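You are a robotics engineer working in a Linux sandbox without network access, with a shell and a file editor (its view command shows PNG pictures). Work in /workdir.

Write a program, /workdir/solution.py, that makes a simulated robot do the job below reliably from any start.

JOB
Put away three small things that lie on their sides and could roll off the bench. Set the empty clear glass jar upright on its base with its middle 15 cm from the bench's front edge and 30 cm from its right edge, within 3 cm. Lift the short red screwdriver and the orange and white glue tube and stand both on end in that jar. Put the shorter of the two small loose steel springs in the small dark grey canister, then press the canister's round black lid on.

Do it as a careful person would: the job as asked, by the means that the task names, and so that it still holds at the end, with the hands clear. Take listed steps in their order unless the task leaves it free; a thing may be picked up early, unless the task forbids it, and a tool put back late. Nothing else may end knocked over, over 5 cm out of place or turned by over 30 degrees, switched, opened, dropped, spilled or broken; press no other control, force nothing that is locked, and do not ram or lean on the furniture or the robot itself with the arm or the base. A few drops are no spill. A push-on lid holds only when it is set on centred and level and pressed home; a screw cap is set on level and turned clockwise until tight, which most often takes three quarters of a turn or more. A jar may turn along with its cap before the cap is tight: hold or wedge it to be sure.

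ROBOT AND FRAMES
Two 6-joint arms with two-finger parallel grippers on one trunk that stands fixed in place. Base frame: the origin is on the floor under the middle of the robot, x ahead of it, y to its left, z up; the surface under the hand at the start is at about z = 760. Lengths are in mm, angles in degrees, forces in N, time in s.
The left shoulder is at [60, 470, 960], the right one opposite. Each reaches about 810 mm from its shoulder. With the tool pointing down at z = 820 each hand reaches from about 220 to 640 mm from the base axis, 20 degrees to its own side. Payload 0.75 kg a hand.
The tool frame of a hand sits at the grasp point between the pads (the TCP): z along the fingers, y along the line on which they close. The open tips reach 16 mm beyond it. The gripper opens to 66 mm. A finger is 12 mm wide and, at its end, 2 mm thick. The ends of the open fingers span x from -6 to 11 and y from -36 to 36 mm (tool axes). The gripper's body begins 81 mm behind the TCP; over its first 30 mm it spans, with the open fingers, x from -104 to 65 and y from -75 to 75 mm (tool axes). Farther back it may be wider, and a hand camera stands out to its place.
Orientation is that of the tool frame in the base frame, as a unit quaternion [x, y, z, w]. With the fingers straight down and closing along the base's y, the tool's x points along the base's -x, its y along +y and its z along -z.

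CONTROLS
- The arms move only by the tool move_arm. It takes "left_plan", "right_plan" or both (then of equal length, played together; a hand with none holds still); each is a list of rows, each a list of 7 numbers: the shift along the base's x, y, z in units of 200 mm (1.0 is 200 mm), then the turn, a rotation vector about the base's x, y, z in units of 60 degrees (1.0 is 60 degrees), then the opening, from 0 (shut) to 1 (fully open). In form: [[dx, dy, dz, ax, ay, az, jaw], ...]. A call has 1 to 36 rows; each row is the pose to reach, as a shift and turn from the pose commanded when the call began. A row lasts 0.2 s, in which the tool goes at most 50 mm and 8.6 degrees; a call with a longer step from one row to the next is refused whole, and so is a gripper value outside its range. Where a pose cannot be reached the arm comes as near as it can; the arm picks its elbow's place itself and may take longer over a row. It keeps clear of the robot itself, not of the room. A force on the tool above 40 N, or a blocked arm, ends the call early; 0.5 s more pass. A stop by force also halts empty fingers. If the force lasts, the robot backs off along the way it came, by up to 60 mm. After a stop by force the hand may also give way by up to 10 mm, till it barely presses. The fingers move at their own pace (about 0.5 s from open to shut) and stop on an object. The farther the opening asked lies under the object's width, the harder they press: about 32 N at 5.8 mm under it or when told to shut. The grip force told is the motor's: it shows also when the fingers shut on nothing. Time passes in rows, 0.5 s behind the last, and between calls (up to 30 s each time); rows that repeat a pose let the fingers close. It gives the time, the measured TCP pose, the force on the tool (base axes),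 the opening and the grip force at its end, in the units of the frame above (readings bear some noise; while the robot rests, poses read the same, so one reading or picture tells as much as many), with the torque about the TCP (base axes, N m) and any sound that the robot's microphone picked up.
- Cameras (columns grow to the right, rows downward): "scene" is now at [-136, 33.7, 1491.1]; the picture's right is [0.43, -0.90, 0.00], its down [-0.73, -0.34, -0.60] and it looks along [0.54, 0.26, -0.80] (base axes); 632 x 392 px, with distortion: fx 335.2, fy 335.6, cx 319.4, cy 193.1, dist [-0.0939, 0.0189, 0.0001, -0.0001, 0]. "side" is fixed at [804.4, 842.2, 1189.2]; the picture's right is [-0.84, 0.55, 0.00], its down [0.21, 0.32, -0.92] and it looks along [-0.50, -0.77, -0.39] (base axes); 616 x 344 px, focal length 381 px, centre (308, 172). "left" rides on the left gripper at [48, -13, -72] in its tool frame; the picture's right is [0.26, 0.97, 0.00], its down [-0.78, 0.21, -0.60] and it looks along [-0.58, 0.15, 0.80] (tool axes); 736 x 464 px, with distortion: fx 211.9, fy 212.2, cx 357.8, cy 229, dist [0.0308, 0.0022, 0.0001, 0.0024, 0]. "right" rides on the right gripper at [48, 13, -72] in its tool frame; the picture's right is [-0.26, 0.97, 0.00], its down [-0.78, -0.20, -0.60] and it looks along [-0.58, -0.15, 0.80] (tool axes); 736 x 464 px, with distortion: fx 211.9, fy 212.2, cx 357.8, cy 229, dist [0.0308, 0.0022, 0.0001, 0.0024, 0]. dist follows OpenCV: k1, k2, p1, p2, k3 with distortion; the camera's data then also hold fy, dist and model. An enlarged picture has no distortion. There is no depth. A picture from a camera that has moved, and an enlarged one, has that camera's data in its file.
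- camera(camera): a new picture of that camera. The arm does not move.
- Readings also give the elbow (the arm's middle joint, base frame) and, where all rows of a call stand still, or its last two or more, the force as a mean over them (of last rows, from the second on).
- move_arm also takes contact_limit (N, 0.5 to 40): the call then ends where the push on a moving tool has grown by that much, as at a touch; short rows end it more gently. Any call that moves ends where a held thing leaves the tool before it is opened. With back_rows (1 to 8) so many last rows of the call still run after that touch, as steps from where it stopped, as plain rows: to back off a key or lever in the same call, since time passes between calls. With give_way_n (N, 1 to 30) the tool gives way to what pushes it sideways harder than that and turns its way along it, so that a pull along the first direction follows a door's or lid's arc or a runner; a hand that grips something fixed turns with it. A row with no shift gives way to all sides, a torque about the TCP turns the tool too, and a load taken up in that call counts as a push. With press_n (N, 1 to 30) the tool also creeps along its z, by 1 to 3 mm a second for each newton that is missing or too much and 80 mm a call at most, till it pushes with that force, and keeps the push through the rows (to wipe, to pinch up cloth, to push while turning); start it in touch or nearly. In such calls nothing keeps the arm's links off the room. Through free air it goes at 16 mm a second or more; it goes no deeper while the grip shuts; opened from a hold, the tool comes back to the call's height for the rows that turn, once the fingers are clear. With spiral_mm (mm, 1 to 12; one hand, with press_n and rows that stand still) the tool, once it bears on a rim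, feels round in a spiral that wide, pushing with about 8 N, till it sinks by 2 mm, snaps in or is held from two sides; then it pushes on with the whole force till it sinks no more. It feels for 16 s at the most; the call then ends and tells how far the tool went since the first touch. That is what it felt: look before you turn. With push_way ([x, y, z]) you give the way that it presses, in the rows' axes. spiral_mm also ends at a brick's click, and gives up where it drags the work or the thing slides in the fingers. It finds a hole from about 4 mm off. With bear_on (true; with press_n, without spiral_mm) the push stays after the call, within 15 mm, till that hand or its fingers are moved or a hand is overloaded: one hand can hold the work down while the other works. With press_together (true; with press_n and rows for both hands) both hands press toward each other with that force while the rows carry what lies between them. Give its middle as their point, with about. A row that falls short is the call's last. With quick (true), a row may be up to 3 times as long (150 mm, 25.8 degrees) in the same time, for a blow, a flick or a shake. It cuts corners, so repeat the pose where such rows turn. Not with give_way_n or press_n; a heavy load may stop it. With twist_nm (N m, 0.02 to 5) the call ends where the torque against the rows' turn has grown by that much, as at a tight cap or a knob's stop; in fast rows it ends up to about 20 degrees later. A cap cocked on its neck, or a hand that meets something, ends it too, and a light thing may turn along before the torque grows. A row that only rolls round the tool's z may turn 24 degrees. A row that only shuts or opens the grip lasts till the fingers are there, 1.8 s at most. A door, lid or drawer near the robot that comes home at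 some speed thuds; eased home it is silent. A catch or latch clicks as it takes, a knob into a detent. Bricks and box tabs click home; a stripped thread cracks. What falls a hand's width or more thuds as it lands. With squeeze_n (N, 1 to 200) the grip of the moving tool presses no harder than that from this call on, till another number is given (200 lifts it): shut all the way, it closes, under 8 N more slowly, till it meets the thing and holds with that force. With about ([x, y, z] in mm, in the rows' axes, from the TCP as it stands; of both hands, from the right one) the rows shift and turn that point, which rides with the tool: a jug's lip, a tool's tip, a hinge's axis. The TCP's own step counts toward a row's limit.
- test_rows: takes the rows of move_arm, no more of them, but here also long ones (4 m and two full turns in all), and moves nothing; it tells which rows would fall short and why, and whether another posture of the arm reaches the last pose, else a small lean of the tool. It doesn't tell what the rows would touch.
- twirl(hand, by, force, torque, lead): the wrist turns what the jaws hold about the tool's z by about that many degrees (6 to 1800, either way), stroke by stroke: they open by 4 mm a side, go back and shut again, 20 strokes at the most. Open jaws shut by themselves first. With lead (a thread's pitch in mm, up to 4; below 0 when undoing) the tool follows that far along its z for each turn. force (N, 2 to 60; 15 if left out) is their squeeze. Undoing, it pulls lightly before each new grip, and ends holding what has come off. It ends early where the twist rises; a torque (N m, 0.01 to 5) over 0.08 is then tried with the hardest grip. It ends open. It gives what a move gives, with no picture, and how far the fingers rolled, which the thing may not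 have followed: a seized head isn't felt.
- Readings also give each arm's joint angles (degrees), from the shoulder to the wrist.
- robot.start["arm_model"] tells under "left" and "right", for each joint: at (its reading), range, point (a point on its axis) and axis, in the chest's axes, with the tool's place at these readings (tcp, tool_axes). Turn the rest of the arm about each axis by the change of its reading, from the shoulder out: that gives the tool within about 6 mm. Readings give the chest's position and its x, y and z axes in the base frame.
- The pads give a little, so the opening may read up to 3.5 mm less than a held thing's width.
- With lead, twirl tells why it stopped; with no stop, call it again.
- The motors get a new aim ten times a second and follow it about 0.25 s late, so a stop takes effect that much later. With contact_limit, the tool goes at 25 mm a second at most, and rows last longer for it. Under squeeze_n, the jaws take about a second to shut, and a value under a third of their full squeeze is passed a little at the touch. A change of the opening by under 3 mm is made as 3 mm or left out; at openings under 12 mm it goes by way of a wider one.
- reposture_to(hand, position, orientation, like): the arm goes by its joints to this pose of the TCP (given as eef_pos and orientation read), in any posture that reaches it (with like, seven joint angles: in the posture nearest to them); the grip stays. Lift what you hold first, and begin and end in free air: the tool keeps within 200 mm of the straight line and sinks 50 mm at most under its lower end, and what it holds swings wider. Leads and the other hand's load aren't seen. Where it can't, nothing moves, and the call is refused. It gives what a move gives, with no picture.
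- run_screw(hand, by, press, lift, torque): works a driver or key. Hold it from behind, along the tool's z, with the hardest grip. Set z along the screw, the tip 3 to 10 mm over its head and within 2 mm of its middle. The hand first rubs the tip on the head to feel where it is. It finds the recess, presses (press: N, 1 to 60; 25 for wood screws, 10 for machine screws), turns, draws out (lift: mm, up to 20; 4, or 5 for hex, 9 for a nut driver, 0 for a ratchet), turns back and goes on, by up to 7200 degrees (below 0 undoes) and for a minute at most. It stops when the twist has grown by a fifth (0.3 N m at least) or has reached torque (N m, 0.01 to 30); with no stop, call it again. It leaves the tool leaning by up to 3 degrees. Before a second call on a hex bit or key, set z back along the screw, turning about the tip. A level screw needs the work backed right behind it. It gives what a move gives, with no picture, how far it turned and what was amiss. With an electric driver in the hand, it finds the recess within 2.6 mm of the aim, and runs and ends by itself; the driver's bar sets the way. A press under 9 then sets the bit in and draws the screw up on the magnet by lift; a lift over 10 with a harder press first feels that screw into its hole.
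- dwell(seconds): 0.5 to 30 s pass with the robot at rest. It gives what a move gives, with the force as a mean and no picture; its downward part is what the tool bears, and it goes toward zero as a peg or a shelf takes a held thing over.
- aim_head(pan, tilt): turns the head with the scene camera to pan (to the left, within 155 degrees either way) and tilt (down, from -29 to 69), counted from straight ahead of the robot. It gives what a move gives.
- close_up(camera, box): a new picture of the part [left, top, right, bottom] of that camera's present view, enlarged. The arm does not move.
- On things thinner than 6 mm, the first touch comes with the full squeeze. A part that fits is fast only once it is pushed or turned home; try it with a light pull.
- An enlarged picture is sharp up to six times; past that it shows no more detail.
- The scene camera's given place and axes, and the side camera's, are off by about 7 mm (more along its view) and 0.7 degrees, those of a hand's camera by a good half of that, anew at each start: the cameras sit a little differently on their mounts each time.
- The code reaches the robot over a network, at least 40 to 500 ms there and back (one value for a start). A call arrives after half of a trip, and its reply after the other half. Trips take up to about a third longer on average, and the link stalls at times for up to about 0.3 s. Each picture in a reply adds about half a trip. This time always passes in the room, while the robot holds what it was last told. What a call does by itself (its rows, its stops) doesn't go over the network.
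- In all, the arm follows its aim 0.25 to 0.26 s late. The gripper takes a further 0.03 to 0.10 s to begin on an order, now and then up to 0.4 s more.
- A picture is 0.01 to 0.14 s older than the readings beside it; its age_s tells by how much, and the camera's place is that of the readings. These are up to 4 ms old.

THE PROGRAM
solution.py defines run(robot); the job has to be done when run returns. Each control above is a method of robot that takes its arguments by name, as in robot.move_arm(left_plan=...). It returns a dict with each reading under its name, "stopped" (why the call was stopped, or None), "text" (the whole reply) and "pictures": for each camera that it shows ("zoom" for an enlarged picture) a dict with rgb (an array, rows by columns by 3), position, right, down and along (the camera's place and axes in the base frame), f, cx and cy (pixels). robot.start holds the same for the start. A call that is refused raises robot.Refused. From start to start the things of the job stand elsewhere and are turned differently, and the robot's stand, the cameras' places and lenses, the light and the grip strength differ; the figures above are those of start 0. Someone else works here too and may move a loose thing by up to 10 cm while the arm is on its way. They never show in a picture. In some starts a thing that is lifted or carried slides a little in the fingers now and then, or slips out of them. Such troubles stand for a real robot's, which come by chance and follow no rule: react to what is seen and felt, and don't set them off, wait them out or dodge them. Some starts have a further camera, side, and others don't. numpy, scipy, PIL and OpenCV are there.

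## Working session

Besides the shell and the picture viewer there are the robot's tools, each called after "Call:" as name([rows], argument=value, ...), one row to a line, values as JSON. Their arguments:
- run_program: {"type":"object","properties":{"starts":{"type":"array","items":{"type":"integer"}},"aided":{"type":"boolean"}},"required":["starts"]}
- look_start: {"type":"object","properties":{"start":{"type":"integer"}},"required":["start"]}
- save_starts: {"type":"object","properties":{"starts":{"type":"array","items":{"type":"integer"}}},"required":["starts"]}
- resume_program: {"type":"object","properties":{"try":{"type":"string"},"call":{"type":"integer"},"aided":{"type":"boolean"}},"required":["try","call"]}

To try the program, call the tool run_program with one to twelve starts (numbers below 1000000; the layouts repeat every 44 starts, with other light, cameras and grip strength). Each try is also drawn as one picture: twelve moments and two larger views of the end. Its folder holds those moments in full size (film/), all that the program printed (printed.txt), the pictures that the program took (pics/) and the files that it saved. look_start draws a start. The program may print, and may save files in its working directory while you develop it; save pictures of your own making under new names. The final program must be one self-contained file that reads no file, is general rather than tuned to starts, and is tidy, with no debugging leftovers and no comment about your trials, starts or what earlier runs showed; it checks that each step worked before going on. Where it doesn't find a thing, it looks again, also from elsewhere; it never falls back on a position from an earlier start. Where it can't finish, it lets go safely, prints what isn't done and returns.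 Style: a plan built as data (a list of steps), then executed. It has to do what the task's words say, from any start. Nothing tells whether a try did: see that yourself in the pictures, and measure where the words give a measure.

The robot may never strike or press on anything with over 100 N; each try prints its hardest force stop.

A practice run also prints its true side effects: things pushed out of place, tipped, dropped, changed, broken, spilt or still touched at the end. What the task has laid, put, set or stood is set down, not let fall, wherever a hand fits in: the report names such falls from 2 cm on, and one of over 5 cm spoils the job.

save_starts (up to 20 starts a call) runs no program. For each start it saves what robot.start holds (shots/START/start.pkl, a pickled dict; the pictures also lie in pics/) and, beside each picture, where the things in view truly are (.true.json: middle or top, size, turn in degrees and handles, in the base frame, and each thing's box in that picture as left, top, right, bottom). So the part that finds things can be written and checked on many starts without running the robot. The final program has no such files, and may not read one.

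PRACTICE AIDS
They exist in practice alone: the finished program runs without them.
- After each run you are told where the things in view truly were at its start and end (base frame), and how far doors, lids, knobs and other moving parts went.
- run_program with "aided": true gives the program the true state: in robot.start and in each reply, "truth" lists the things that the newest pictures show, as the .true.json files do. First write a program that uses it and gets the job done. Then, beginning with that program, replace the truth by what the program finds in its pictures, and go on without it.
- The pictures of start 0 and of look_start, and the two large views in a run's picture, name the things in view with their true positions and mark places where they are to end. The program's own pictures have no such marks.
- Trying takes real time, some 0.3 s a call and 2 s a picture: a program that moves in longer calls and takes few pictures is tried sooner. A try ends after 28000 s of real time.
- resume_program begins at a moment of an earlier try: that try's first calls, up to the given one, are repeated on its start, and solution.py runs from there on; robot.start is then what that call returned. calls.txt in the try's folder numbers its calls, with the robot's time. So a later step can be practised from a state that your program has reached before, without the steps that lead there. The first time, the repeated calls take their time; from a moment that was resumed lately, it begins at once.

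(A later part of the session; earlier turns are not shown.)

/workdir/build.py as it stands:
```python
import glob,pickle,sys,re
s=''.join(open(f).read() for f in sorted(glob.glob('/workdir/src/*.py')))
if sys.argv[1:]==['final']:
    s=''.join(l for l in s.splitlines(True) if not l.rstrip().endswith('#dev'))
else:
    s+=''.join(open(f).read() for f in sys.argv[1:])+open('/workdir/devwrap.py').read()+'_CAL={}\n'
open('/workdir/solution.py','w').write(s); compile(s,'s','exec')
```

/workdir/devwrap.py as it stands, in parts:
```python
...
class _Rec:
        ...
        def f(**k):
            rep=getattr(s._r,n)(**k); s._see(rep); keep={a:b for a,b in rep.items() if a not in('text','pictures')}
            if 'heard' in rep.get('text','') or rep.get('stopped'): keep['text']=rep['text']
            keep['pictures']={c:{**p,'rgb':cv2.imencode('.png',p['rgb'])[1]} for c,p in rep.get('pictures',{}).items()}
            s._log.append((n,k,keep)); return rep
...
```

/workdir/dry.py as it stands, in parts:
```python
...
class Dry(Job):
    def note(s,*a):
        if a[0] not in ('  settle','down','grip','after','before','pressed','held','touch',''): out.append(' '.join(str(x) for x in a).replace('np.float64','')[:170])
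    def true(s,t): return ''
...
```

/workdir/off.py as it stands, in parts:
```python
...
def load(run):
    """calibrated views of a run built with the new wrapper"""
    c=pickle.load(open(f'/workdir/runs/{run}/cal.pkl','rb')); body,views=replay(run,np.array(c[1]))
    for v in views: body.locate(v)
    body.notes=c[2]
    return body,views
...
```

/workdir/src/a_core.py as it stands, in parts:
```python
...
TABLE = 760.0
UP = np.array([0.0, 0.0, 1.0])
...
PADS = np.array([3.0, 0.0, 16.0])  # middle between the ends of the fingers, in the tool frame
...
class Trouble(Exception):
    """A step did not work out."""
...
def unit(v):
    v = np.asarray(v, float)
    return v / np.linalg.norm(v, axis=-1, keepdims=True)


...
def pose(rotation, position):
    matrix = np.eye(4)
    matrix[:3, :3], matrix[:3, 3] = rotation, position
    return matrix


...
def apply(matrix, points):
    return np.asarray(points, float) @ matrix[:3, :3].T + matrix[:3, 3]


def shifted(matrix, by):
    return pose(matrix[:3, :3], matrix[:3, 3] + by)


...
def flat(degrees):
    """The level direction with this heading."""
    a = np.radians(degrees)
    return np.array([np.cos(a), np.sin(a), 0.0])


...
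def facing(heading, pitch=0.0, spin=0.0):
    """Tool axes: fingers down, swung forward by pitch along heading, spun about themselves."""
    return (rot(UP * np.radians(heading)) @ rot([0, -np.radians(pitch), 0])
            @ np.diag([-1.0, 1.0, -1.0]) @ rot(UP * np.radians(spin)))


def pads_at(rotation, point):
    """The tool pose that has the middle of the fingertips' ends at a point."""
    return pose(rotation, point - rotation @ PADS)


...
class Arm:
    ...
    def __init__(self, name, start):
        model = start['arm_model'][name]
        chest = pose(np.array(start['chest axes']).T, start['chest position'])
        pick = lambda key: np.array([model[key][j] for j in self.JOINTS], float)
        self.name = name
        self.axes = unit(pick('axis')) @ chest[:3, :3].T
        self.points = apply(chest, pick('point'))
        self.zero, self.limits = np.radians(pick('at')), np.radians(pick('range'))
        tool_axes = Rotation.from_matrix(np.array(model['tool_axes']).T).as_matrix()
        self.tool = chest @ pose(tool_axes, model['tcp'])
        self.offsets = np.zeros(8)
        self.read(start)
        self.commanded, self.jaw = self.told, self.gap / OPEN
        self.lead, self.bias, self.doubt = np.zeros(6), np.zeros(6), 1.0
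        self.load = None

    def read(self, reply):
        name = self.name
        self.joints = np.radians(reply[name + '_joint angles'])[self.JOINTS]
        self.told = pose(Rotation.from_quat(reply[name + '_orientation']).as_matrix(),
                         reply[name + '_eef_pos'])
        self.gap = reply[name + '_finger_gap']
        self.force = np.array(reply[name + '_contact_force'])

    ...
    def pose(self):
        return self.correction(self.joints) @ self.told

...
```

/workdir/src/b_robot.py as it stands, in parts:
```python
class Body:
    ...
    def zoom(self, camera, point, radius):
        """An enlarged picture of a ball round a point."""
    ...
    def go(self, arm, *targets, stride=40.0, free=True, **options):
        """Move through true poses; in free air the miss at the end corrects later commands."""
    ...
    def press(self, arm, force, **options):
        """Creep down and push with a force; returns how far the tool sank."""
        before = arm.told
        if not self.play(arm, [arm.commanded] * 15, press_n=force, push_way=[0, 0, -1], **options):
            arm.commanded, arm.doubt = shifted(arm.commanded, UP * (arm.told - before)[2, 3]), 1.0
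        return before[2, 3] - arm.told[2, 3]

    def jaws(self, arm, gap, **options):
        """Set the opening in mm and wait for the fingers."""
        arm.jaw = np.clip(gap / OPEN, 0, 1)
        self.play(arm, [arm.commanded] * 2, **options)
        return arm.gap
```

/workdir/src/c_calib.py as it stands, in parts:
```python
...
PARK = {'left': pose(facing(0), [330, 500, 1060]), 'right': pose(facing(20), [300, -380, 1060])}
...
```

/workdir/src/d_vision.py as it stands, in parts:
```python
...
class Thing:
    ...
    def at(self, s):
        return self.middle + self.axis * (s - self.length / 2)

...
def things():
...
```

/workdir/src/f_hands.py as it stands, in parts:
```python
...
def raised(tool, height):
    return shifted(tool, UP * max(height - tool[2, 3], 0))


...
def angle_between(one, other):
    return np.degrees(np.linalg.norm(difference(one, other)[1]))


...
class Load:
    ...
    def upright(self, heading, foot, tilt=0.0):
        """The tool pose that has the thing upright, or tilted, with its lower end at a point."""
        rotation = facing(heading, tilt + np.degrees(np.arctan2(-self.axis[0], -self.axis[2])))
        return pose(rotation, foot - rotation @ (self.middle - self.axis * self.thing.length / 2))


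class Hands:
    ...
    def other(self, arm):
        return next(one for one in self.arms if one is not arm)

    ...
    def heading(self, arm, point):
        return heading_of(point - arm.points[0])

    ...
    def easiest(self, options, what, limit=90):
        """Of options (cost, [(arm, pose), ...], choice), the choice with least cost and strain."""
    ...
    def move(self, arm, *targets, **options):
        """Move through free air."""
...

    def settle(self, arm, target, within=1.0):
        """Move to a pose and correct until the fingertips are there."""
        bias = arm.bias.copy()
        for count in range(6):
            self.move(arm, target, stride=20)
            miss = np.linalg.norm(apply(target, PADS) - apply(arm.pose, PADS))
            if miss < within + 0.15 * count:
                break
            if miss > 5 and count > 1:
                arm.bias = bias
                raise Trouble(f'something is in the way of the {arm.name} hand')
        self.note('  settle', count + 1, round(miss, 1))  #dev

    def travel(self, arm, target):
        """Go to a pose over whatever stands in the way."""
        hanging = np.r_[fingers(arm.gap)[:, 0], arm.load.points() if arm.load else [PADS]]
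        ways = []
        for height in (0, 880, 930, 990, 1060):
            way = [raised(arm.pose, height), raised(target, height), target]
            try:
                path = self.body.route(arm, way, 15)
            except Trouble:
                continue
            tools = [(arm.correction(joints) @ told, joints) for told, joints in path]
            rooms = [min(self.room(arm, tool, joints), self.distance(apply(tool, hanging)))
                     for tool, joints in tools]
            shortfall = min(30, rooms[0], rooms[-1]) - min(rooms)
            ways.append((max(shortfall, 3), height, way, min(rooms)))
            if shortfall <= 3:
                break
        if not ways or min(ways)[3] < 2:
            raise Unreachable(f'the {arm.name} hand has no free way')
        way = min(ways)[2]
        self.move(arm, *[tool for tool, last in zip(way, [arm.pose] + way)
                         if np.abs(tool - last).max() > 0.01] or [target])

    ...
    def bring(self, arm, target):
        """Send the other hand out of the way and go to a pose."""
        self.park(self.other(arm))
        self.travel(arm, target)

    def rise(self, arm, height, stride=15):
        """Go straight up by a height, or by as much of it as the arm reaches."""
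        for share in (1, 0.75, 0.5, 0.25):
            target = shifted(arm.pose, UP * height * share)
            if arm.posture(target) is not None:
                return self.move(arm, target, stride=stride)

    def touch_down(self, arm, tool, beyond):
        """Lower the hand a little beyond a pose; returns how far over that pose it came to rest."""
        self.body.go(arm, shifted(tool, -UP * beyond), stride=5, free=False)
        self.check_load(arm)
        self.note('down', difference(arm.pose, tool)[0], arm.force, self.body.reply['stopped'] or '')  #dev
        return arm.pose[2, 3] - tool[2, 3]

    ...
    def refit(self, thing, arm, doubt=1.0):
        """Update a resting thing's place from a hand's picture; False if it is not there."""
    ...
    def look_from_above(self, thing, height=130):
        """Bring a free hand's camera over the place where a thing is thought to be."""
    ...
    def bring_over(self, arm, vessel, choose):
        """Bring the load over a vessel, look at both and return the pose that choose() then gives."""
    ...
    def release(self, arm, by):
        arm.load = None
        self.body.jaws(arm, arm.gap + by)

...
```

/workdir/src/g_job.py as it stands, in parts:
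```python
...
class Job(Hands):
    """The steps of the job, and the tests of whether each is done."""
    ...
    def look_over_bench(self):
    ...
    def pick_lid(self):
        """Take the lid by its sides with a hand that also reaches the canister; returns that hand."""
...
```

```bash
cd /workdir && cat exp6.py | head -60; sed -i 's/self.commanded, self.jaw = self.told, self.gap \/ OPEN/self.commanded, self.jaw = self.told, min(self.gap \/ OPEN, 1.0)/' src/a_core.py; cat > exp7.py <<'EOF'

def run(robot):
    job=Job(robot); body=job.body; rng=np.random.default_rng(int(abs(robot.start['left_eef_pos'][0])*10))
    for arm in reversed(job.arms): body.go(arm,PARK[arm.name])
    P=[('left',(582,403),7,0),('left',(360,100),-50,12),('left',(620,304),-158,-5),('left',(300,-20),-60,25),('right',(360,100),60,35),('right',(320,-110),50,0),('right',(375,-86),5,35),('right',(290,20),60,15)]
    out=[]
    def miss(arm,t): return apply(arm.pose,PADS)-apply(t,PADS)
    for name,xy,h,p in P:
        arm=body.arms[name]; o=job.other(arm)
        if np.linalg.norm(o.pose[:3,3]-PARK[o.name][:3,3])>60: body.go(o,raised(o.pose,1000),PARK[o.name])
        for mode in rng.permutation(4):
            t=pads_at(facing(h+rng.uniform(-8,8),p+rng.uniform(-4,4)),np.r_[np.array(xy)+rng.uniform(-10,10,2),865])
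            body.go(arm,raised(arm.pose,960),shifted(t,UP*80+np.r_[rng.uniform(-30,30,2),0]),shifted(t,UP*50))
            hov=shifted(t,UP*8); ms=[]
            if mode==0:
                for c in range(6):
                    body.go(arm,hov,stride=20); ms.append(np.linalg.norm(miss(arm,hov)))
                    if ms[-1]<0.8+0.15*c: break
            else:
                up,stride,gain={1:(12,6,1.0),2:(12,6,0.7),3:(20,12,0.8)}[mode]
                for c in range(6):
                    arm.doubt=gain if c else 1.0
                    body.go(arm,shifted(hov,UP*up),hov,stride=stride); ms.append(np.linalg.norm(miss(arm,hov)))
                    if ms[-1]<0.8+0.15*c: break
            last=miss(arm,hov)
            body.go(arm,t,stride=5,free=False)
            out.append((name,xy,int(mode),ms,last,miss(arm,t)))
    _pk.dump(out,open('settle.pkl','wb'))
EOF
python3 build.py exp7.py
```

```text
def _lid(self):
    lid, canister = self.things['lid'], self.things['canister']
    self.locate(lid, canister)
    def holding(place, heading, pitch):
        a=np.radians(pitch)
        return pads_at(facing(heading, pitch), place + UP * (0.5 + 5.5 * np.sin(a)) + flat(heading)*5.5*np.cos(a)*min(pitch/25,1))
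    def choose():
        options = [(pitch / 3 + abs(turn) / 10 + abs(last) / 10, arm,
                    [holding(place, self.heading(arm, place) + by, pitch)
                     for place, by in ((lid.at(0), turn), (canister.at(45), last))], pitch, last)
                   for arm, pitch, turn, last in itertools.product(
                       self.arms, range(0, 36, 5), (0, -30, 30, -60, 60), (0, -30, 30))]
        arm, (tool, _), _, self.turn = self.easiest(options, 'bring the lid to the canister')
        self.body.jaws(arm, 50)
        return arm, tool
    arm, tool = self.home_in(lid, choose, (80, 30))
    self.settle(arm, shifted(tool, UP * 10), 0.9)
    self.take_from_bench(arm, lid, tool, 2 * lid.radius, 200)
    self.inspect(arm, arm.name)
    onto = lambda: arm.load.upright(self.heading(arm, canister.middle) + self.turn, canister.at(49))
    self.travel(arm, self.vantage(arm, canister, onto(), 25))
    self.refit(canister, arm.name)
    self.inspect(arm, arm.name, 'scene')
    def state(tag):
        self.body.zoom(arm.name, canister.at(49), 35); self.body.zoom('scene', canister.at(49), 35)
        self.note(tag, 'tool', (apply(arm.pose,PADS)-apply(tool,PADS))@pose(rot(UP*np.radians(hd)),[0,0,0])[:3,:3], 'F', arm.force, 'gap', arm.gap, 'lid', self.true(lid), 'can', self.true(canister), self.body.reply.get('stopped'))
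    hd=self.heading(arm, canister.middle) + self.turn
    tool=onto()
    mode=int(abs(self.body.robot.start['pictures']['scene']['f'])*10)%3
    self.note('mode',mode)
    self.settle(arm, shifted(tool, UP * 10), 1.5)
    self.settle(arm, shifted(tool, UP * 3), 0.5)
    state('before')
    for dz in (0,-2,-4,-6):
        self.body.go(arm, shifted(tool, UP*dz), stride=2, free=False); r=self.body.reply
        self.note('  down',dz,(apply(arm.pose,PADS)-apply(tool,PADS))@rot(UP*np.radians(hd)),arm.force,[l for l in r['text'].split('\n') if 'sound' in l or 'mean' in l and arm.name in l])
    state('down')
    self.body.play(arm, [arm.commanded] * 15, press_n=15, push_way=[0, 0, -1], **({'spiral_mm':4} if mode else {}))
    self.note([l for l in self.body.reply['text'].split('\n') if not l.startswith(('left_','right_','chest','head'))])
    state('pressed')
    self.release(arm, 12)
    self.move(arm, shifted(arm.pose, UP * 40), stride=15)
    state('after')
PLAN=[PLAN[0],('lid',_lid)]
```

Call:
run_program(starts=[44,46,80,54], aided=true)

```text
start 44: the program crashed; ended at 86 s after 45 calls; force stops 0; side effects: none; picture: runs/019_start44/film.png
truly, at the start (base frame, mm): glass jar middle [390.0, -63.0, 792.0], turned 9.0 degrees; workbench end top [300.0, 0.0, 760.0], turned -90.0 degrees; short screwdriver middle [582.0, 403.0, 770.0], turned -99.0 degrees; glue tube middle [585.0, 439.0, 767.0], turned 23.0 degrees; short spring middle [586.0, 304.0, 764.0], turned -69.0 degrees; canister middle [239.0, -21.0, 784.0], turned 135.0 degrees; canister lid middle [320.0, -110.0, 763.0], turned -90.0 degrees; lid middle [542.0, -59.0, 824.0], turned -155.0 degrees; soldering iron middle [409.0, 295.0, 837.0], turned 28.0 degrees; flux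 jar middle [542.0, -59.0, 794.0], turned -155.0 degrees; drilling block middle [566.0, 31.0, 802.0], turned -152.0 degrees; handle rest middle [289.0, 230.0, 808.0], turned -152.0 degrees; cloth tape middle [479.0, 146.0, 784.0], turned -90.0 degrees; slip-joint pliers middle [405.0, 272.0, 768.0], turned -155.0 degrees; slip-joint pliers handle middle [395.0, 246.0, 768.0], turned to 0.0 degrees (shut 0.0, open 28.0); insulating tape middle [393.0, 408.0, 786.0], turned -90.0 degrees
truly, at the end (base frame, mm): glass jar middle [390.0, -63.0, 792.0], turned 9.0 degrees; workbench end top [300.0, 0.0, 760.0], turned -90.0 degrees; short screwdriver middle [582.0, 403.0, 770.0], turned -99.0 degrees; glue tube middle [585.0, 439.0, 767.0], turned 23.0 degrees; short spring middle [586.0, 304.0, 764.0], turned -69.0 degrees; canister middle [239.0, -21.0, 784.0], turned 135.0 degrees; cloth tape middle [479.0, 146.0, 784.0], turned -90.0 degrees; handle rest middle [289.0, 230.0, 808.0], turned -152.0 degrees; soldering iron middle [409.0, 295.0, 837.0], turned 28.0 degrees; slip-joint pliers handle middle [395.0, 246.0, 768.0], turned to 0.0 degrees (shut 0.0, open 28.0); slip-joint pliers middle [405.0, 272.0, 768.0], turned -155.0 degrees; long spring middle [506.0, 217.0, 764.0], turned -55.0 degrees; drilling block middle [566.0, 31.0, 802.0], turned -152.0 degrees; lid middle [542.0, -59.0, 824.0], turned -155.0 degrees; canister lid middle [320.0, -110.0, 763.0], turned -90.0 degrees; flux jar middle [542.0, -59.0, 794.0], turned -155.0 degrees
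truly, parts that move: slip-joint pliers handle turns from 0 (shut) to 28 (open) degrees: 0 at the start, 0 to 0 on the way, 0 at the end; long-nose pliers handle turns from 0 (shut) to 28 (open) degrees: -0 at the start, -0 to -0 on the way, -0 at the end; sixth tuner key turns from 0 (shut) to 360 (open) degrees: -0 at the start, -0 to -0 on the way, -0 at the end; fifth tuner key turns from 0 (shut) to 360 (open) degrees: -0 at the start, -0 to -0 on the way, -0 at the end; first tuner key turns from 0 (shut) to 360 (open) degrees: -0 at the start, -0 to -0 on the way, -0 at the end; second tuner key turns from 0 (shut) to 360 (open) degrees: -0 at the start, -0 to -0 on the way, -0 at the end; third tuner key turns from 0 (shut) to 360 (open) degrees: -0 at the start, -0 to -0 on the way, -0 at the end; fourth tuner key turns from 0 (shut) to 360 (open) degrees: -0 at the start, -0 to -0 on the way, -0 at the end
real s 43
Traceback (most recent call last):
  File "solution.py", line 1990, in run
    try: _run(r)
         ~~~~^^^
  File "solution.py", line 1945, in run
    body.go(arm,raised(arm.pose,960),shifted(t,UP*80+np.r_[rng.uniform(-30,30,2),0]),shifted(t,UP*50))
    ~~~~~~~^^^^^^^^^^^^^^^^^^^^^^^^^^^^^^^^^^^^^^^^^^^^^^^^^^^^^^^^^^^^^^^^^^^^^^^^^^^^^^^^^^^^^^^^^^^
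  File "solution.py", line 444, in go
    path = self.route(arm, targets, stride)
  File "solution.py", line 423, in route
    raise Trouble(f'the {arm.name} hand cannot reach {target[:3, 3].round()}')
<run_path>.Trouble: the left hand cannot reach [632. 306. 961.]

start 46: the program crashed; ended at 67 s after 37 calls; force stops 0; side effects: none; picture: runs/019_start46/film.png
truly, at the start (base frame, mm): glass jar middle [463.0, -67.0, 792.0], turned -66.0 degrees; workbench end top [350.0, 0.0, 760.0], turned -90.0 degrees; short screwdriver middle [632.0, 403.0, 770.0], turned -99.0 degrees; glue tube middle [635.0, 439.0, 767.0], turned 23.0 degrees; short spring middle [636.0, 304.0, 764.0], turned -69.0 degrees; canister middle [295.0, -74.0, 784.0], turned 33.0 degrees; soldering iron middle [459.0, 295.0, 837.0], turned 28.0 degrees; canister lid middle [370.0, -110.0, 763.0], turned -90.0 degrees; handle rest middle [339.0, 230.0, 808.0], turned -152.0 degrees; lid middle [592.0, -59.0, 824.0], turned -155.0 degrees; slip-joint pliers middle [455.0, 272.0, 768.0], turned -155.0 degrees; slip-joint pliers handle middle [445.0, 246.0, 768.0], turned to 0.0 degrees (shut 0.0, open 28.0); flux jar middle [592.0, -59.0, 794.0], turned -155.0 degrees; insulating tape middle [443.0, 408.0, 786.0], turned -90.0 degrees; drilling block middle [616.0, 31.0, 802.0], turned -152.0 degrees; cloth tape middle [529.0, 146.0, 784.0], turned -90.0 degrees
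truly, at the end (base frame, mm): glass jar middle [463.0, -67.0, 792.0], turned -66.0 degrees; workbench end top [350.0, 0.0, 760.0], turned -90.0 degrees; short screwdriver middle [632.0, 403.0, 770.0], turned -99.0 degrees; glue tube middle [635.0, 439.0, 767.0], turned 23.0 degrees; short spring middle [636.0, 304.0, 764.0], turned -69.0 degrees; canister middle [295.0, -74.0, 784.0], turned 33.0 degrees; handle rest middle [339.0, 230.0, 808.0], turned -152.0 degrees; soldering iron middle [459.0, 295.0, 837.0], turned 28.0 degrees; cloth tape middle [529.0, 146.0, 784.0], turned -90.0 degrees; slip-joint pliers handle middle [445.0, 246.0, 768.0], turned to 0.0 degrees (shut 0.0, open 28.0); slip-joint pliers middle [455.0, 272.0, 768.0], turned -155.0 degrees; canister lid middle [370.0, -110.0, 763.0], turned -90.0 degrees; long spring middle [556.0, 217.0, 764.0], turned -55.0 degrees; drilling block middle [616.0, 31.0, 802.0], turned -152.0 degrees; lid middle [592.0, -59.0, 824.0], turned -155.0 degrees; flux jar middle [592.0, -59.0, 794.0], turned -155.0 degrees
truly, parts that move: slip-joint pliers handle turns from 0 (shut) to 28 (open) degrees: 0 at the start, 0 to 0 on the way, 0 at the end; long-nose pliers handle turns from 0 (shut) to 28 (open) degrees: -0 at the start, -0 to -0 on the way, -0 at the end; sixth tuner key turns from 0 (shut) to 360 (open) degrees: -0 at the start, -0 to -0 on the way, -0 at the end; third tuner key turns from 0 (shut) to 360 (open) degrees: -0 at the start, -0 to -0 on the way, -0 at the end; fourth tuner key turns from 0 (shut) to 360 (open) degrees: -0 at the start, -0 to -0 on the way, -0 at the end; second tuner key turns from 0 (shut) to 360 (open) degrees: -0 at the start, -0 to -0 on the way, -0 at the end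; fifth tuner key turns from 0 (shut) to 360 (open) degrees: -0 at the start, -0 to -0 on the way, -0 at the end; first tuner key turns from 0 (shut) to 360 (open) degrees: -0 at the start, -0 to -0 on the way, -0 at the end
real s 35
Traceback (most recent call last):
  File "solution.py", line 1990, in run
    try: _run(r)
         ~~~~^^^
  File "solution.py", line 1945, in run
    body.go(arm,raised(arm.pose,960),shifted(t,UP*80+np.r_[rng.uniform(-30,30,2),0]),shifted(t,UP*50))
    ~~~~~~~^^^^^^^^^^^^^^^^^^^^^^^^^^^^^^^^^^^^^^^^^^^^^^^^^^^^^^^^^^^^^^^^^^^^^^^^^^^^^^^^^^^^^^^^^^^
  File "solution.py", line 444, in go
    path = self.route(arm, targets, stride)
  File "solution.py", line 423, in route
    raise Trouble(f'the {arm.name} hand cannot reach {target[:3, 3].round()}')
<run_path>.Trouble: the left hand cannot reach [634. 313. 961.]

start 80: the program crashed; ended at 90 s after 50 calls; force stops 0; side effects: none; picture: runs/019_start80/film.png
truly, at the start (base frame, mm): glass jar middle [414.0, 19.0, 792.0], turned 111.0 degrees; workbench end top [300.0, 50.0, 760.0], turned -90.0 degrees; short screwdriver middle [582.0, 453.0, 770.0], turned -99.0 degrees; glue tube middle [585.0, 489.0, 767.0], turned 23.0 degrees; short spring middle [586.0, 354.0, 764.0], turned -69.0 degrees; canister middle [375.0, -86.0, 784.0], turned -145.0 degrees; soldering iron middle [409.0, 345.0, 837.0], turned 28.0 degrees; canister lid middle [320.0, -60.0, 763.0], turned -90.0 degrees; lid middle [542.0, -9.0, 824.0], turned -155.0 degrees; insulating tape middle [393.0, 458.0, 786.0], turned -90.0 degrees; flux jar middle [542.0, -9.0, 794.0], turned -155.0 degrees; iron stand middle [494.0, 405.0, 807.0], turned -165.0 degrees; insulating tape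 middle [402.0, 445.0, 768.0], turned -90.0 degrees; tape scrap middle [447.0, 432.0, 766.0], turned -90.0 degrees; slip-joint pliers middle [405.0, 322.0, 768.0], turned -155.0 degrees; long-nose pliers handle middle [449.0, 498.0, 766.0], turned to -0.0 degrees (shut 0.0, open 28.0)
truly, at the end (base frame, mm): glass jar middle [414.0, 19.0, 792.0], turned 111.0 degrees; workbench end top [300.0, 50.0, 760.0], turned -90.0 degrees; short screwdriver middle [582.0, 453.0, 770.0], turned -99.0 degrees; glue tube middle [585.0, 489.0, 767.0], turned 23.0 degrees; short spring middle [586.0, 354.0, 764.0], turned -69.0 degrees; canister middle [375.0, -86.0, 784.0], turned -145.0 degrees; rag middle [684.0, 340.0, 797.0], turned -135.0 degrees; bit holder middle [588.0, 399.0, 764.0], turned -160.0 degrees; long spring middle [506.0, 267.0, 764.0], turned -55.0 degrees; iron stand middle [494.0, 405.0, 807.0], turned -165.0 degrees; cloth tape middle [479.0, 196.0, 784.0], turned -90.0 degrees; gauge block middle [561.0, 477.0, 764.0], turned -163.0 degrees; pin puller middle [518.0, 481.0, 765.0], turned -156.0 degrees; drilling block middle [566.0, 81.0, 802.0], turned -152.0 degrees; soldering iron middle [409.0, 345.0, 837.0], turned 28.0 degrees; tape scrap middle [447.0, 432.0, 766.0], turned -90.0 degrees
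truly, parts that move: long-nose pliers handle turns from 0 (shut) to 28 (open) degrees: -0 at the start, -0 to -0 on the way, -0 at the end; slip-joint pliers handle turns from 0 (shut) to 28 (open) degrees: 0 at the start, 0 to 0 on the way, 0 at the end; sixth tuner key turns from 0 (shut) to 360 (open) degrees: -0 at the start, -0 to -0 on the way, -0 at the end; first tuner key turns from 0 (shut) to 360 (open) degrees: -0 at the start, -0 to -0 on the way, -0 at the end; second tuner key turns from 0 (shut) to 360 (open) degrees: -0 at the start, -0 to -0 on the way, -0 at the end; third tuner key turns from 0 (shut) to 360 (open) degrees: -0 at the start, -0 to -0 on the way, -0 at the end; fourth tuner key turns from 0 (shut) to 360 (open) degrees: -0 at the start, -0 to -0 on the way, -0 at the end
real s 48
Traceback (most recent call last):
  File "solution.py", line 1990, in run
    try: _run(r)
         ~~~~^^^
  File "solution.py", line 1945, in run
    body.go(arm,raised(arm.pose,960),shifted(t,UP*80+np.r_[rng.uniform(-30,30,2),0]),shifted(t,UP*50))
    ~~~~~~~^^^^^^^^^^^^^^^^^^^^^^^^^^^^^^^^^^^^^^^^^^^^^^^^^^^^^^^^^^^^^^^^^^^^^^^^^^^^^^^^^^^^^^^^^^^
  File "solution.py", line 444, in go
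    path = self.route(arm, targets, stride)
  File "solution.py", line 423, in route
    raise Trouble(f'the {arm.name} hand cannot reach {target[:3, 3].round()}')
<run_path>.Trouble: the left hand cannot reach [643. 300. 961.]

start 54: the program crashed; ended at 88 s after 42 calls; force stops 0; side effects: none; picture: runs/019_start54/film.png
truly, at the start (base frame, mm): glass jar middle [463.0, -57.0, 792.0], turned -93.0 degrees; workbench end top [300.0, 0.0, 760.0], turned -90.0 degrees; short screwdriver middle [582.0, 403.0, 770.0], turned -99.0 degrees; glue tube middle [585.0, 439.0, 767.0], turned 23.0 degrees; short spring middle [586.0, 304.0, 764.0], turned -69.0 degrees; canister middle [358.0, 35.0, 784.0], turned 69.0 degrees; canister lid middle [320.0, -110.0, 763.0], turned -90.0 degrees; soldering iron middle [409.0, 295.0, 837.0], turned 28.0 degrees; lid middle [542.0, -59.0, 824.0], turned -155.0 degrees; flux jar middle [542.0, -59.0, 794.0], turned -155.0 degrees; handle rest middle [289.0, 230.0, 808.0], turned -152.0 degrees; drilling block middle [566.0, 31.0, 802.0], turned -152.0 degrees; slip-joint pliers middle [405.0, 272.0, 768.0], turned -155.0 degrees; cloth tape middle [479.0, 146.0, 784.0], turned -90.0 degrees; slip-joint pliers handle middle [395.0, 246.0, 768.0], turned to 0.0 degrees (shut 0.0, open 28.0); insulating tape middle [393.0, 408.0, 786.0], turned -90.0 degrees
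truly, at the end (base frame, mm): glass jar middle [463.0, -57.0, 792.0], turned -93.0 degrees; workbench end top [300.0, 0.0, 760.0], turned -90.0 degrees; short screwdriver middle [582.0, 403.0, 770.0], turned -99.0 degrees; glue tube middle [585.0, 439.0, 767.0], turned 23.0 degrees; short spring middle [586.0, 304.0, 764.0], turned -69.0 degrees; canister middle [358.0, 35.0, 784.0], turned 69.0 degrees; cloth tape middle [479.0, 146.0, 784.0], turned -90.0 degrees; handle rest middle [289.0, 230.0, 808.0], turned -152.0 degrees; soldering iron middle [409.0, 295.0, 837.0], turned 28.0 degrees; slip-joint pliers handle middle [395.0, 246.0, 768.0], turned to 0.0 degrees (shut 0.0, open 28.0); slip-joint pliers middle [405.0, 272.0, 768.0], turned -155.0 degrees; long spring middle [506.0, 217.0, 764.0], turned -55.0 degrees; drilling block middle [566.0, 31.0, 802.0], turned -152.0 degrees; canister lid middle [320.0, -110.0, 763.0], turned -90.0 degrees; lid middle [542.0, -59.0, 824.0], turned -155.0 degrees; flux jar middle [542.0, -59.0, 794.0], turned -155.0 degrees
truly, parts that move: slip-joint pliers handle turns from 0 (shut) to 28 (open) degrees: 0 at the start, 0 to 0 on the way, 0 at the end; long-nose pliers handle turns from 0 (shut) to 28 (open) degrees: -0 at the start, -0 to -0 on the way, -0 at the end; sixth tuner key turns from 0 (shut) to 360 (open) degrees: -0 at the start, -0 to -0 on the way, -0 at the end; fifth tuner key turns from 0 (shut) to 360 (open) degrees: -0 at the start, -0 to -0 on the way, -0 at the end; second tuner key turns from 0 (shut) to 360 (open) degrees: -0 at the start, -0 to -0 on the way, -0 at the end; first tuner key turns from 0 (shut) to 360 (open) degrees: -0 at the start, -0 to -0 on the way, -0 at the end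; third tuner key turns from 0 (shut) to 360 (open) degrees: -0 at the start, -0 to -0 on the way, -0 at the end; fourth tuner key turns from 0 (shut) to 360 (open) degrees: -0 at the start, -0 to -0 on the way, -0 at the end
real s 45
Traceback (most recent call last):
  File "solution.py", line 1990, in run
    try: _run(r)
         ~~~~^^^
  File "solution.py", line 1945, in run
    body.go(arm,raised(arm.pose,960),shifted(t,UP*80+np.r_[rng.uniform(-30,30,2),0]),shifted(t,UP*50))
    ~~~~~~~^^^^^^^^^^^^^^^^^^^^^^^^^^^^^^^^^^^^^^^^^^^^^^^^^^^^^^^^^^^^^^^^^^^^^^^^^^^^^^^^^^^^^^^^^^^
  File "solution.py", line 444, in go
    path = self.route(arm, targets, stride)
  File "solution.py", line 423, in route
    raise Trouble(f'the {arm.name} hand cannot reach {target[:3, 3].round()}')
<run_path>.Trouble: the left hand cannot reach [624. 273. 960.]
```

```bash
cd /workdir && python3 - <<'EOF'
s=open('exp7.py').read()
s=s.replace("('left',(620,304),-158,-5)","('left',(580,304),-158,0)").replace("for mode in rng.permutation(4):\n","for mode in np.r_[rng.permutation(4),rng.permutation(4)]:\n          with contextlib.suppress(Trouble):\n").replace("raised(arm.pose,960)","raised(arm.pose,930)")
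open('exp7.py','w').write(s)
EOF
python3 build.py exp7.py
```

```text
(no output)
```

Call:
run_program(starts=[44,54], aided=true)

```text
start 44: the program ran to its end; ended at 694 s after 364 calls; force stops 0; side effects: none; picture: runs/020_start44/film.png
truly, at the start (base frame, mm): glass jar middle [390.0, -63.0, 792.0], turned 9.0 degrees; workbench end top [300.0, 0.0, 760.0], turned -90.0 degrees; short screwdriver middle [582.0, 403.0, 770.0], turned -99.0 degrees; glue tube middle [585.0, 439.0, 767.0], turned 23.0 degrees; short spring middle [586.0, 304.0, 764.0], turned -69.0 degrees; canister middle [239.0, -21.0, 784.0], turned 135.0 degrees; canister lid middle [320.0, -110.0, 763.0], turned -90.0 degrees; lid middle [542.0, -59.0, 824.0], turned -155.0 degrees; soldering iron middle [409.0, 295.0, 837.0], turned 28.0 degrees; flux jar middle [542.0, -59.0, 794.0], turned -155.0 degrees; drilling block middle [566.0, 31.0, 802.0], turned -152.0 degrees; handle rest middle [289.0, 230.0, 808.0], turned -152.0 degrees; cloth tape middle [479.0, 146.0, 784.0], turned -90.0 degrees; slip-joint pliers middle [405.0, 272.0, 768.0], turned -155.0 degrees; slip-joint pliers handle middle [395.0, 246.0, 768.0], turned to 0.0 degrees (shut 0.0, open 28.0); insulating tape middle [393.0, 408.0, 786.0], turned -90.0 degrees
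truly, at the end (base frame, mm): glass jar middle [390.0, -63.0, 792.0], turned 9.0 degrees; workbench end top [300.0, 0.0, 760.0], turned -90.0 degrees; short screwdriver middle [582.0, 403.0, 770.0], turned -99.0 degrees; glue tube middle [585.0, 439.0, 767.0], turned 23.0 degrees; short spring middle [586.0, 304.0, 764.0], turned -69.0 degrees; canister middle [239.0, -21.0, 784.0], turned 135.0 degrees; canister lid middle [320.0, -110.0, 763.0], turned -90.0 degrees; handle rest middle [289.0, 230.0, 808.0], turned -152.0 degrees; cloth tape middle [479.0, 146.0, 784.0], turned -90.0 degrees; lid middle [542.0, -59.0, 824.0], turned -155.0 degrees; flux jar middle [542.0, -59.0, 794.0], turned -155.0 degrees; slip-joint pliers handle middle [395.0, 246.0, 768.0], turned to 0.0 degrees (shut 0.0, open 28.0); soldering iron middle [409.0, 295.0, 837.0], turned 28.0 degrees; drilling block middle [566.0, 31.0, 802.0], turned -152.0 degrees; insulating tape middle [393.0, 408.0, 786.0], turned -90.0 degrees; slip-joint pliers middle [405.0, 272.0, 768.0], turned -155.0 degrees
truly, parts that move: slip-joint pliers handle turns from 0 (shut) to 28 (open) degrees: 0 at the start, 0 to 0 on the way, 0 at the end; long-nose pliers handle turns from 0 (shut) to 28 (open) degrees: -0 at the start, -0 to -0 on the way, -0 at the end; sixth tuner key turns from 0 (shut) to 360 (open) degrees: -0 at the start, -0 to -0 on the way, -0 at the end; fifth tuner key turns from 0 (shut) to 360 (open) degrees: -0 at the start, -0 to -0 on the way, -0 at the end; second tuner key turns from 0 (shut) to 360 (open) degrees: -0 at the start, -0 to -0 on the way, -0 at the end; third tuner key turns from 0 (shut) to 360 (open) degrees: -0 at the start, -0 to -0 on the way, -0 at the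 end; first tuner key turns from 0 (shut) to 360 (open) degrees: -0 at the start, -0 to -0 on the way, -0 at the end; fourth tuner key turns from 0 (shut) to 360 (open) degrees: -0 at the start, -0 to -0 on the way, -0 at the end
real s 333

start 54: the program ran to its end; ended at 645 s after 320 calls; force stops 0; side effects: none; picture: runs/020_start54/film.png
truly, at the start (base frame, mm): glass jar middle [463.0, -57.0, 792.0], turned -93.0 degrees; workbench end top [300.0, 0.0, 760.0], turned -90.0 degrees; short screwdriver middle [582.0, 403.0, 770.0], turned -99.0 degrees; glue tube middle [585.0, 439.0, 767.0], turned 23.0 degrees; short spring middle [586.0, 304.0, 764.0], turned -69.0 degrees; canister middle [358.0, 35.0, 784.0], turned 69.0 degrees; canister lid middle [320.0, -110.0, 763.0], turned -90.0 degrees; soldering iron middle [409.0, 295.0, 837.0], turned 28.0 degrees; lid middle [542.0, -59.0, 824.0], turned -155.0 degrees; flux jar middle [542.0, -59.0, 794.0], turned -155.0 degrees; handle rest middle [289.0, 230.0, 808.0], turned -152.0 degrees; drilling block middle [566.0, 31.0, 802.0], turned -152.0 degrees; slip-joint pliers middle [405.0, 272.0, 768.0], turned -155.0 degrees; cloth tape middle [479.0, 146.0, 784.0], turned -90.0 degrees; slip-joint pliers handle middle [395.0, 246.0, 768.0], turned to 0.0 degrees (shut 0.0, open 28.0); insulating tape middle [393.0, 408.0, 786.0], turned -90.0 degrees
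truly, at the end (base frame, mm): glass jar middle [463.0, -57.0, 792.0], turned -93.0 degrees; workbench end top [300.0, 0.0, 760.0], turned -90.0 degrees; short screwdriver middle [582.0, 403.0, 770.0], turned -99.0 degrees; glue tube middle [585.0, 439.0, 767.0], turned 23.0 degrees; short spring middle [586.0, 304.0, 764.0], turned -69.0 degrees; canister middle [358.0, 35.0, 784.0], turned 69.0 degrees; canister lid middle [320.0, -110.0, 763.0], turned -90.0 degrees; handle rest middle [289.0, 230.0, 808.0], turned -152.0 degrees; cloth tape middle [479.0, 146.0, 784.0], turned -90.0 degrees; soldering iron middle [409.0, 295.0, 837.0], turned 28.0 degrees; slip-joint pliers handle middle [395.0, 246.0, 768.0], turned to 0.0 degrees (shut 0.0, open 28.0); lid middle [542.0, -59.0, 824.0], turned -155.0 degrees; insulating tape middle [393.0, 408.0, 786.0], turned -90.0 degrees; slip-joint pliers middle [405.0, 272.0, 768.0], turned -155.0 degrees; flux jar middle [542.0, -59.0, 794.0], turned -155.0 degrees; drilling block middle [566.0, 31.0, 802.0], turned -152.0 degrees
truly, parts that move: slip-joint pliers handle turns from 0 (shut) to 28 (open) degrees: 0 at the start, 0 to 0 on the way, 0 at the end; long-nose pliers handle turns from 0 (shut) to 28 (open) degrees: -0 at the start, -0 to -0 on the way, -0 at the end; sixth tuner key turns from 0 (shut) to 360 (open) degrees: -0 at the start, -0 to -0 on the way, -0 at the end; fifth tuner key turns from 0 (shut) to 360 (open) degrees: -0 at the start, -0 to -0 on the way, -0 at the end; second tuner key turns from 0 (shut) to 360 (open) degrees: -0 at the start, -0 to -0 on the way, -0 at the end; first tuner key turns from 0 (shut) to 360 (open) degrees: -0 at the start, -0 to -0 on the way, -0 at the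 end; third tuner key turns from 0 (shut) to 360 (open) degrees: -0 at the start, -0 to -0 on the way, -0 at the end; fourth tuner key turns from 0 (shut) to 360 (open) degrees: -0 at the start, -0 to -0 on the way, -0 at the end
real s 314
```

```bash
cd /workdir && cat > s7.py <<'EOF'
import pickle,glob,numpy as np,sys
np.set_printoptions(precision=1,suppress=True,linewidth=220)
R=sum([pickle.load(open(f,'rb')) for f in glob.glob(f'runs/{sys.argv[1]}_*/settle.pkl')],[])
for m in sorted({r[2] for r in R}):
    r=[x for x in R if x[2]==m]; f=np.array([x[5] for x in r]); l=np.array([x[4] for x in r])
    print(m,len(r),'iters %.1f'%np.mean([len(x[3]) for x in r]),'max miss on way',np.percentile([max(x[3][1:]+[0]) for x in r],[50,90,100]),'hover',np.percentile(np.linalg.norm(l,axis=1),[50,90,100]),'final xy',np.percentile(np.linalg.norm(f[:,:2],axis=1),[50,75,90,100]),'z',np.percentile(f[:,2],[0,10,50,90,100]))
EOF
python3 s7.py 020
```

```text
0 32 iters 3.0 max miss on way [1.5 2.4 4.1] hover [0.7 1.1 1.2] final xy [0.8 1.1 1.4 1.5] z [-2.2 -0.5  0.4  1.7  2.4]
1 32 iters 3.0 max miss on way [1.3 3.1 8.9] hover [0.7 1.2 6. ] final xy [0.7 0.9 1.1 2.4] z [-1.7 -0.8  0.2  1.4  2.7]
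2 32 iters 3.0 max miss on way [1.3 2.9 4.5] hover [0.9 1.1 4.5] final xy [0.7 1.  1.2 1.8] z [-1.1 -0.9  0.   1.4  2.4]
3 32 iters 4.2 max miss on way [2.3 3.6 4.6] hover [0.9 2.4 3.1] final xy [0.8 1.  1.3 1.4] z [-2.8 -1.  -0.2  0.8  1.8]
```

```bash
cd /workdir && python3 - <<'EOF'
s=open('src/f_hands.py').read()
old=s[s.index("    def settle(self"):s.index("    def travel(self")]
new='''    def settle(self, arm, target, within=1.0):
        """Move to a pose and correct until the fingertips are there."""
        bias, misses = arm.bias.copy(), []
        for count in range(8):
            self.move(arm, target, stride=20)
            misses.append(apply(target, PADS) - apply(arm.pose, PADS))
            if np.linalg.norm(misses[-1]) < within + 0.1 * count:
                break
            if count > 1 and (misses[-3:] @ unit(misses[-1])).min() > 3.5:
                arm.bias = bias
                raise Trouble(f'something is in the way of the {arm.name} hand')
        self.note('  settle', count + 1, round(np.linalg.norm(misses[-1]), 1))  #dev

'''
open('src/f_hands.py','w').write(s.replace(old,new))
EOF
cat > exp8.py <<'EOF'

def _lid(self):
    lid, canister = self.things['lid'], self.things['canister']
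    rng=np.random.default_rng(int(abs(self.body.robot.start['left_eef_pos'][0])*10))
    def state(tag,*a): self.note(tag,*a,'lid',self.true(lid),'can',self.true(canister),self.body.sounds)
    for d in (3.5,2.5,1.5,0,0,0):
        arm=self.pick_lid()
        def choose():
            tools = [arm.load.upright(self.heading(arm, canister.middle) + turn, canister.at(canister.length)) for turn in range(-60, 61, 15)]
            return self.easiest([(angle_between(tool, arm.pose) / 15, [(arm, tool)], tool) for tool in tools],'reach the canister', 200)
        if arm.pose[2,3]<TABLE+110: self.rise(arm,TABLE+110-arm.pose[2,3])
        tool = self.bring_over(arm, canister, choose)
        way=flat(rng.uniform(0,360))*d; tool=shifted(tool,way)
        self.settle(arm, shifted(tool, UP * 14), 1.5)
        self.settle(arm, shifted(tool, UP * 5), 0.7)
        self.body.zoom(arm.name, canister.at(49), 35)
        state('before',way[:2])
        self.body.sounds=''
        self.touch_down(arm, tool, 3.5)
        state('downed',(lid.middle-canister.middle))
        self.release(arm,14); state('released')
        self.rise(arm,60)
        lid.base=TABLE+47.5; lid.middle[2]=lid.base+3.5; lid.axis=UP
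        arm=self.look_from_above(canister,100)
        self.refit(lid,arm)
        self.body.zoom('scene', canister.at(40), 45)
        state('seen',(lid.middle-canister.middle)[:2])
        self.body.jaws(arm,0)
        options=[]
        for pitch,turn in itertools.product(range(0,41,5),(0,-30,30)):
            R=facing(self.heading(arm,lid.middle)+turn,pitch); t=pose(R,lid.at(7)-R@(PADS+[5.5*min(pitch/5,1),0,0]))
            options.append((pitch/3+abs(turn)/10,[(arm,t)],t))
        t=self.easiest(options,'press')
        self.bring(arm,shifted(t,UP*30)); self.settle(arm,shifted(t,UP*7),1.2)
        self.body.go(arm,t,stride=5,free=False)
        for f in (5,10,15,22):
            self.body.press(arm,f); state('  press',f,(apply(arm.pose,PADS)-apply(t,PADS)),arm.force)
            if 'snap' in self.body.sounds: break
        self.rise(arm,60); self.body.jaws(arm,50)
        self.refit(lid,self.look_from_above(canister,100))
        state('after')
        if 'snap' in self.body.sounds: return
        canister.known=True
def run(robot):
    job=Job(robot); job.look_over_bench()
    try: _lid(job)
    except Trouble as t: job.note('TROUBLE',t)
EOF
python3 build.py exp8.py
```

```text
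(no output)
```

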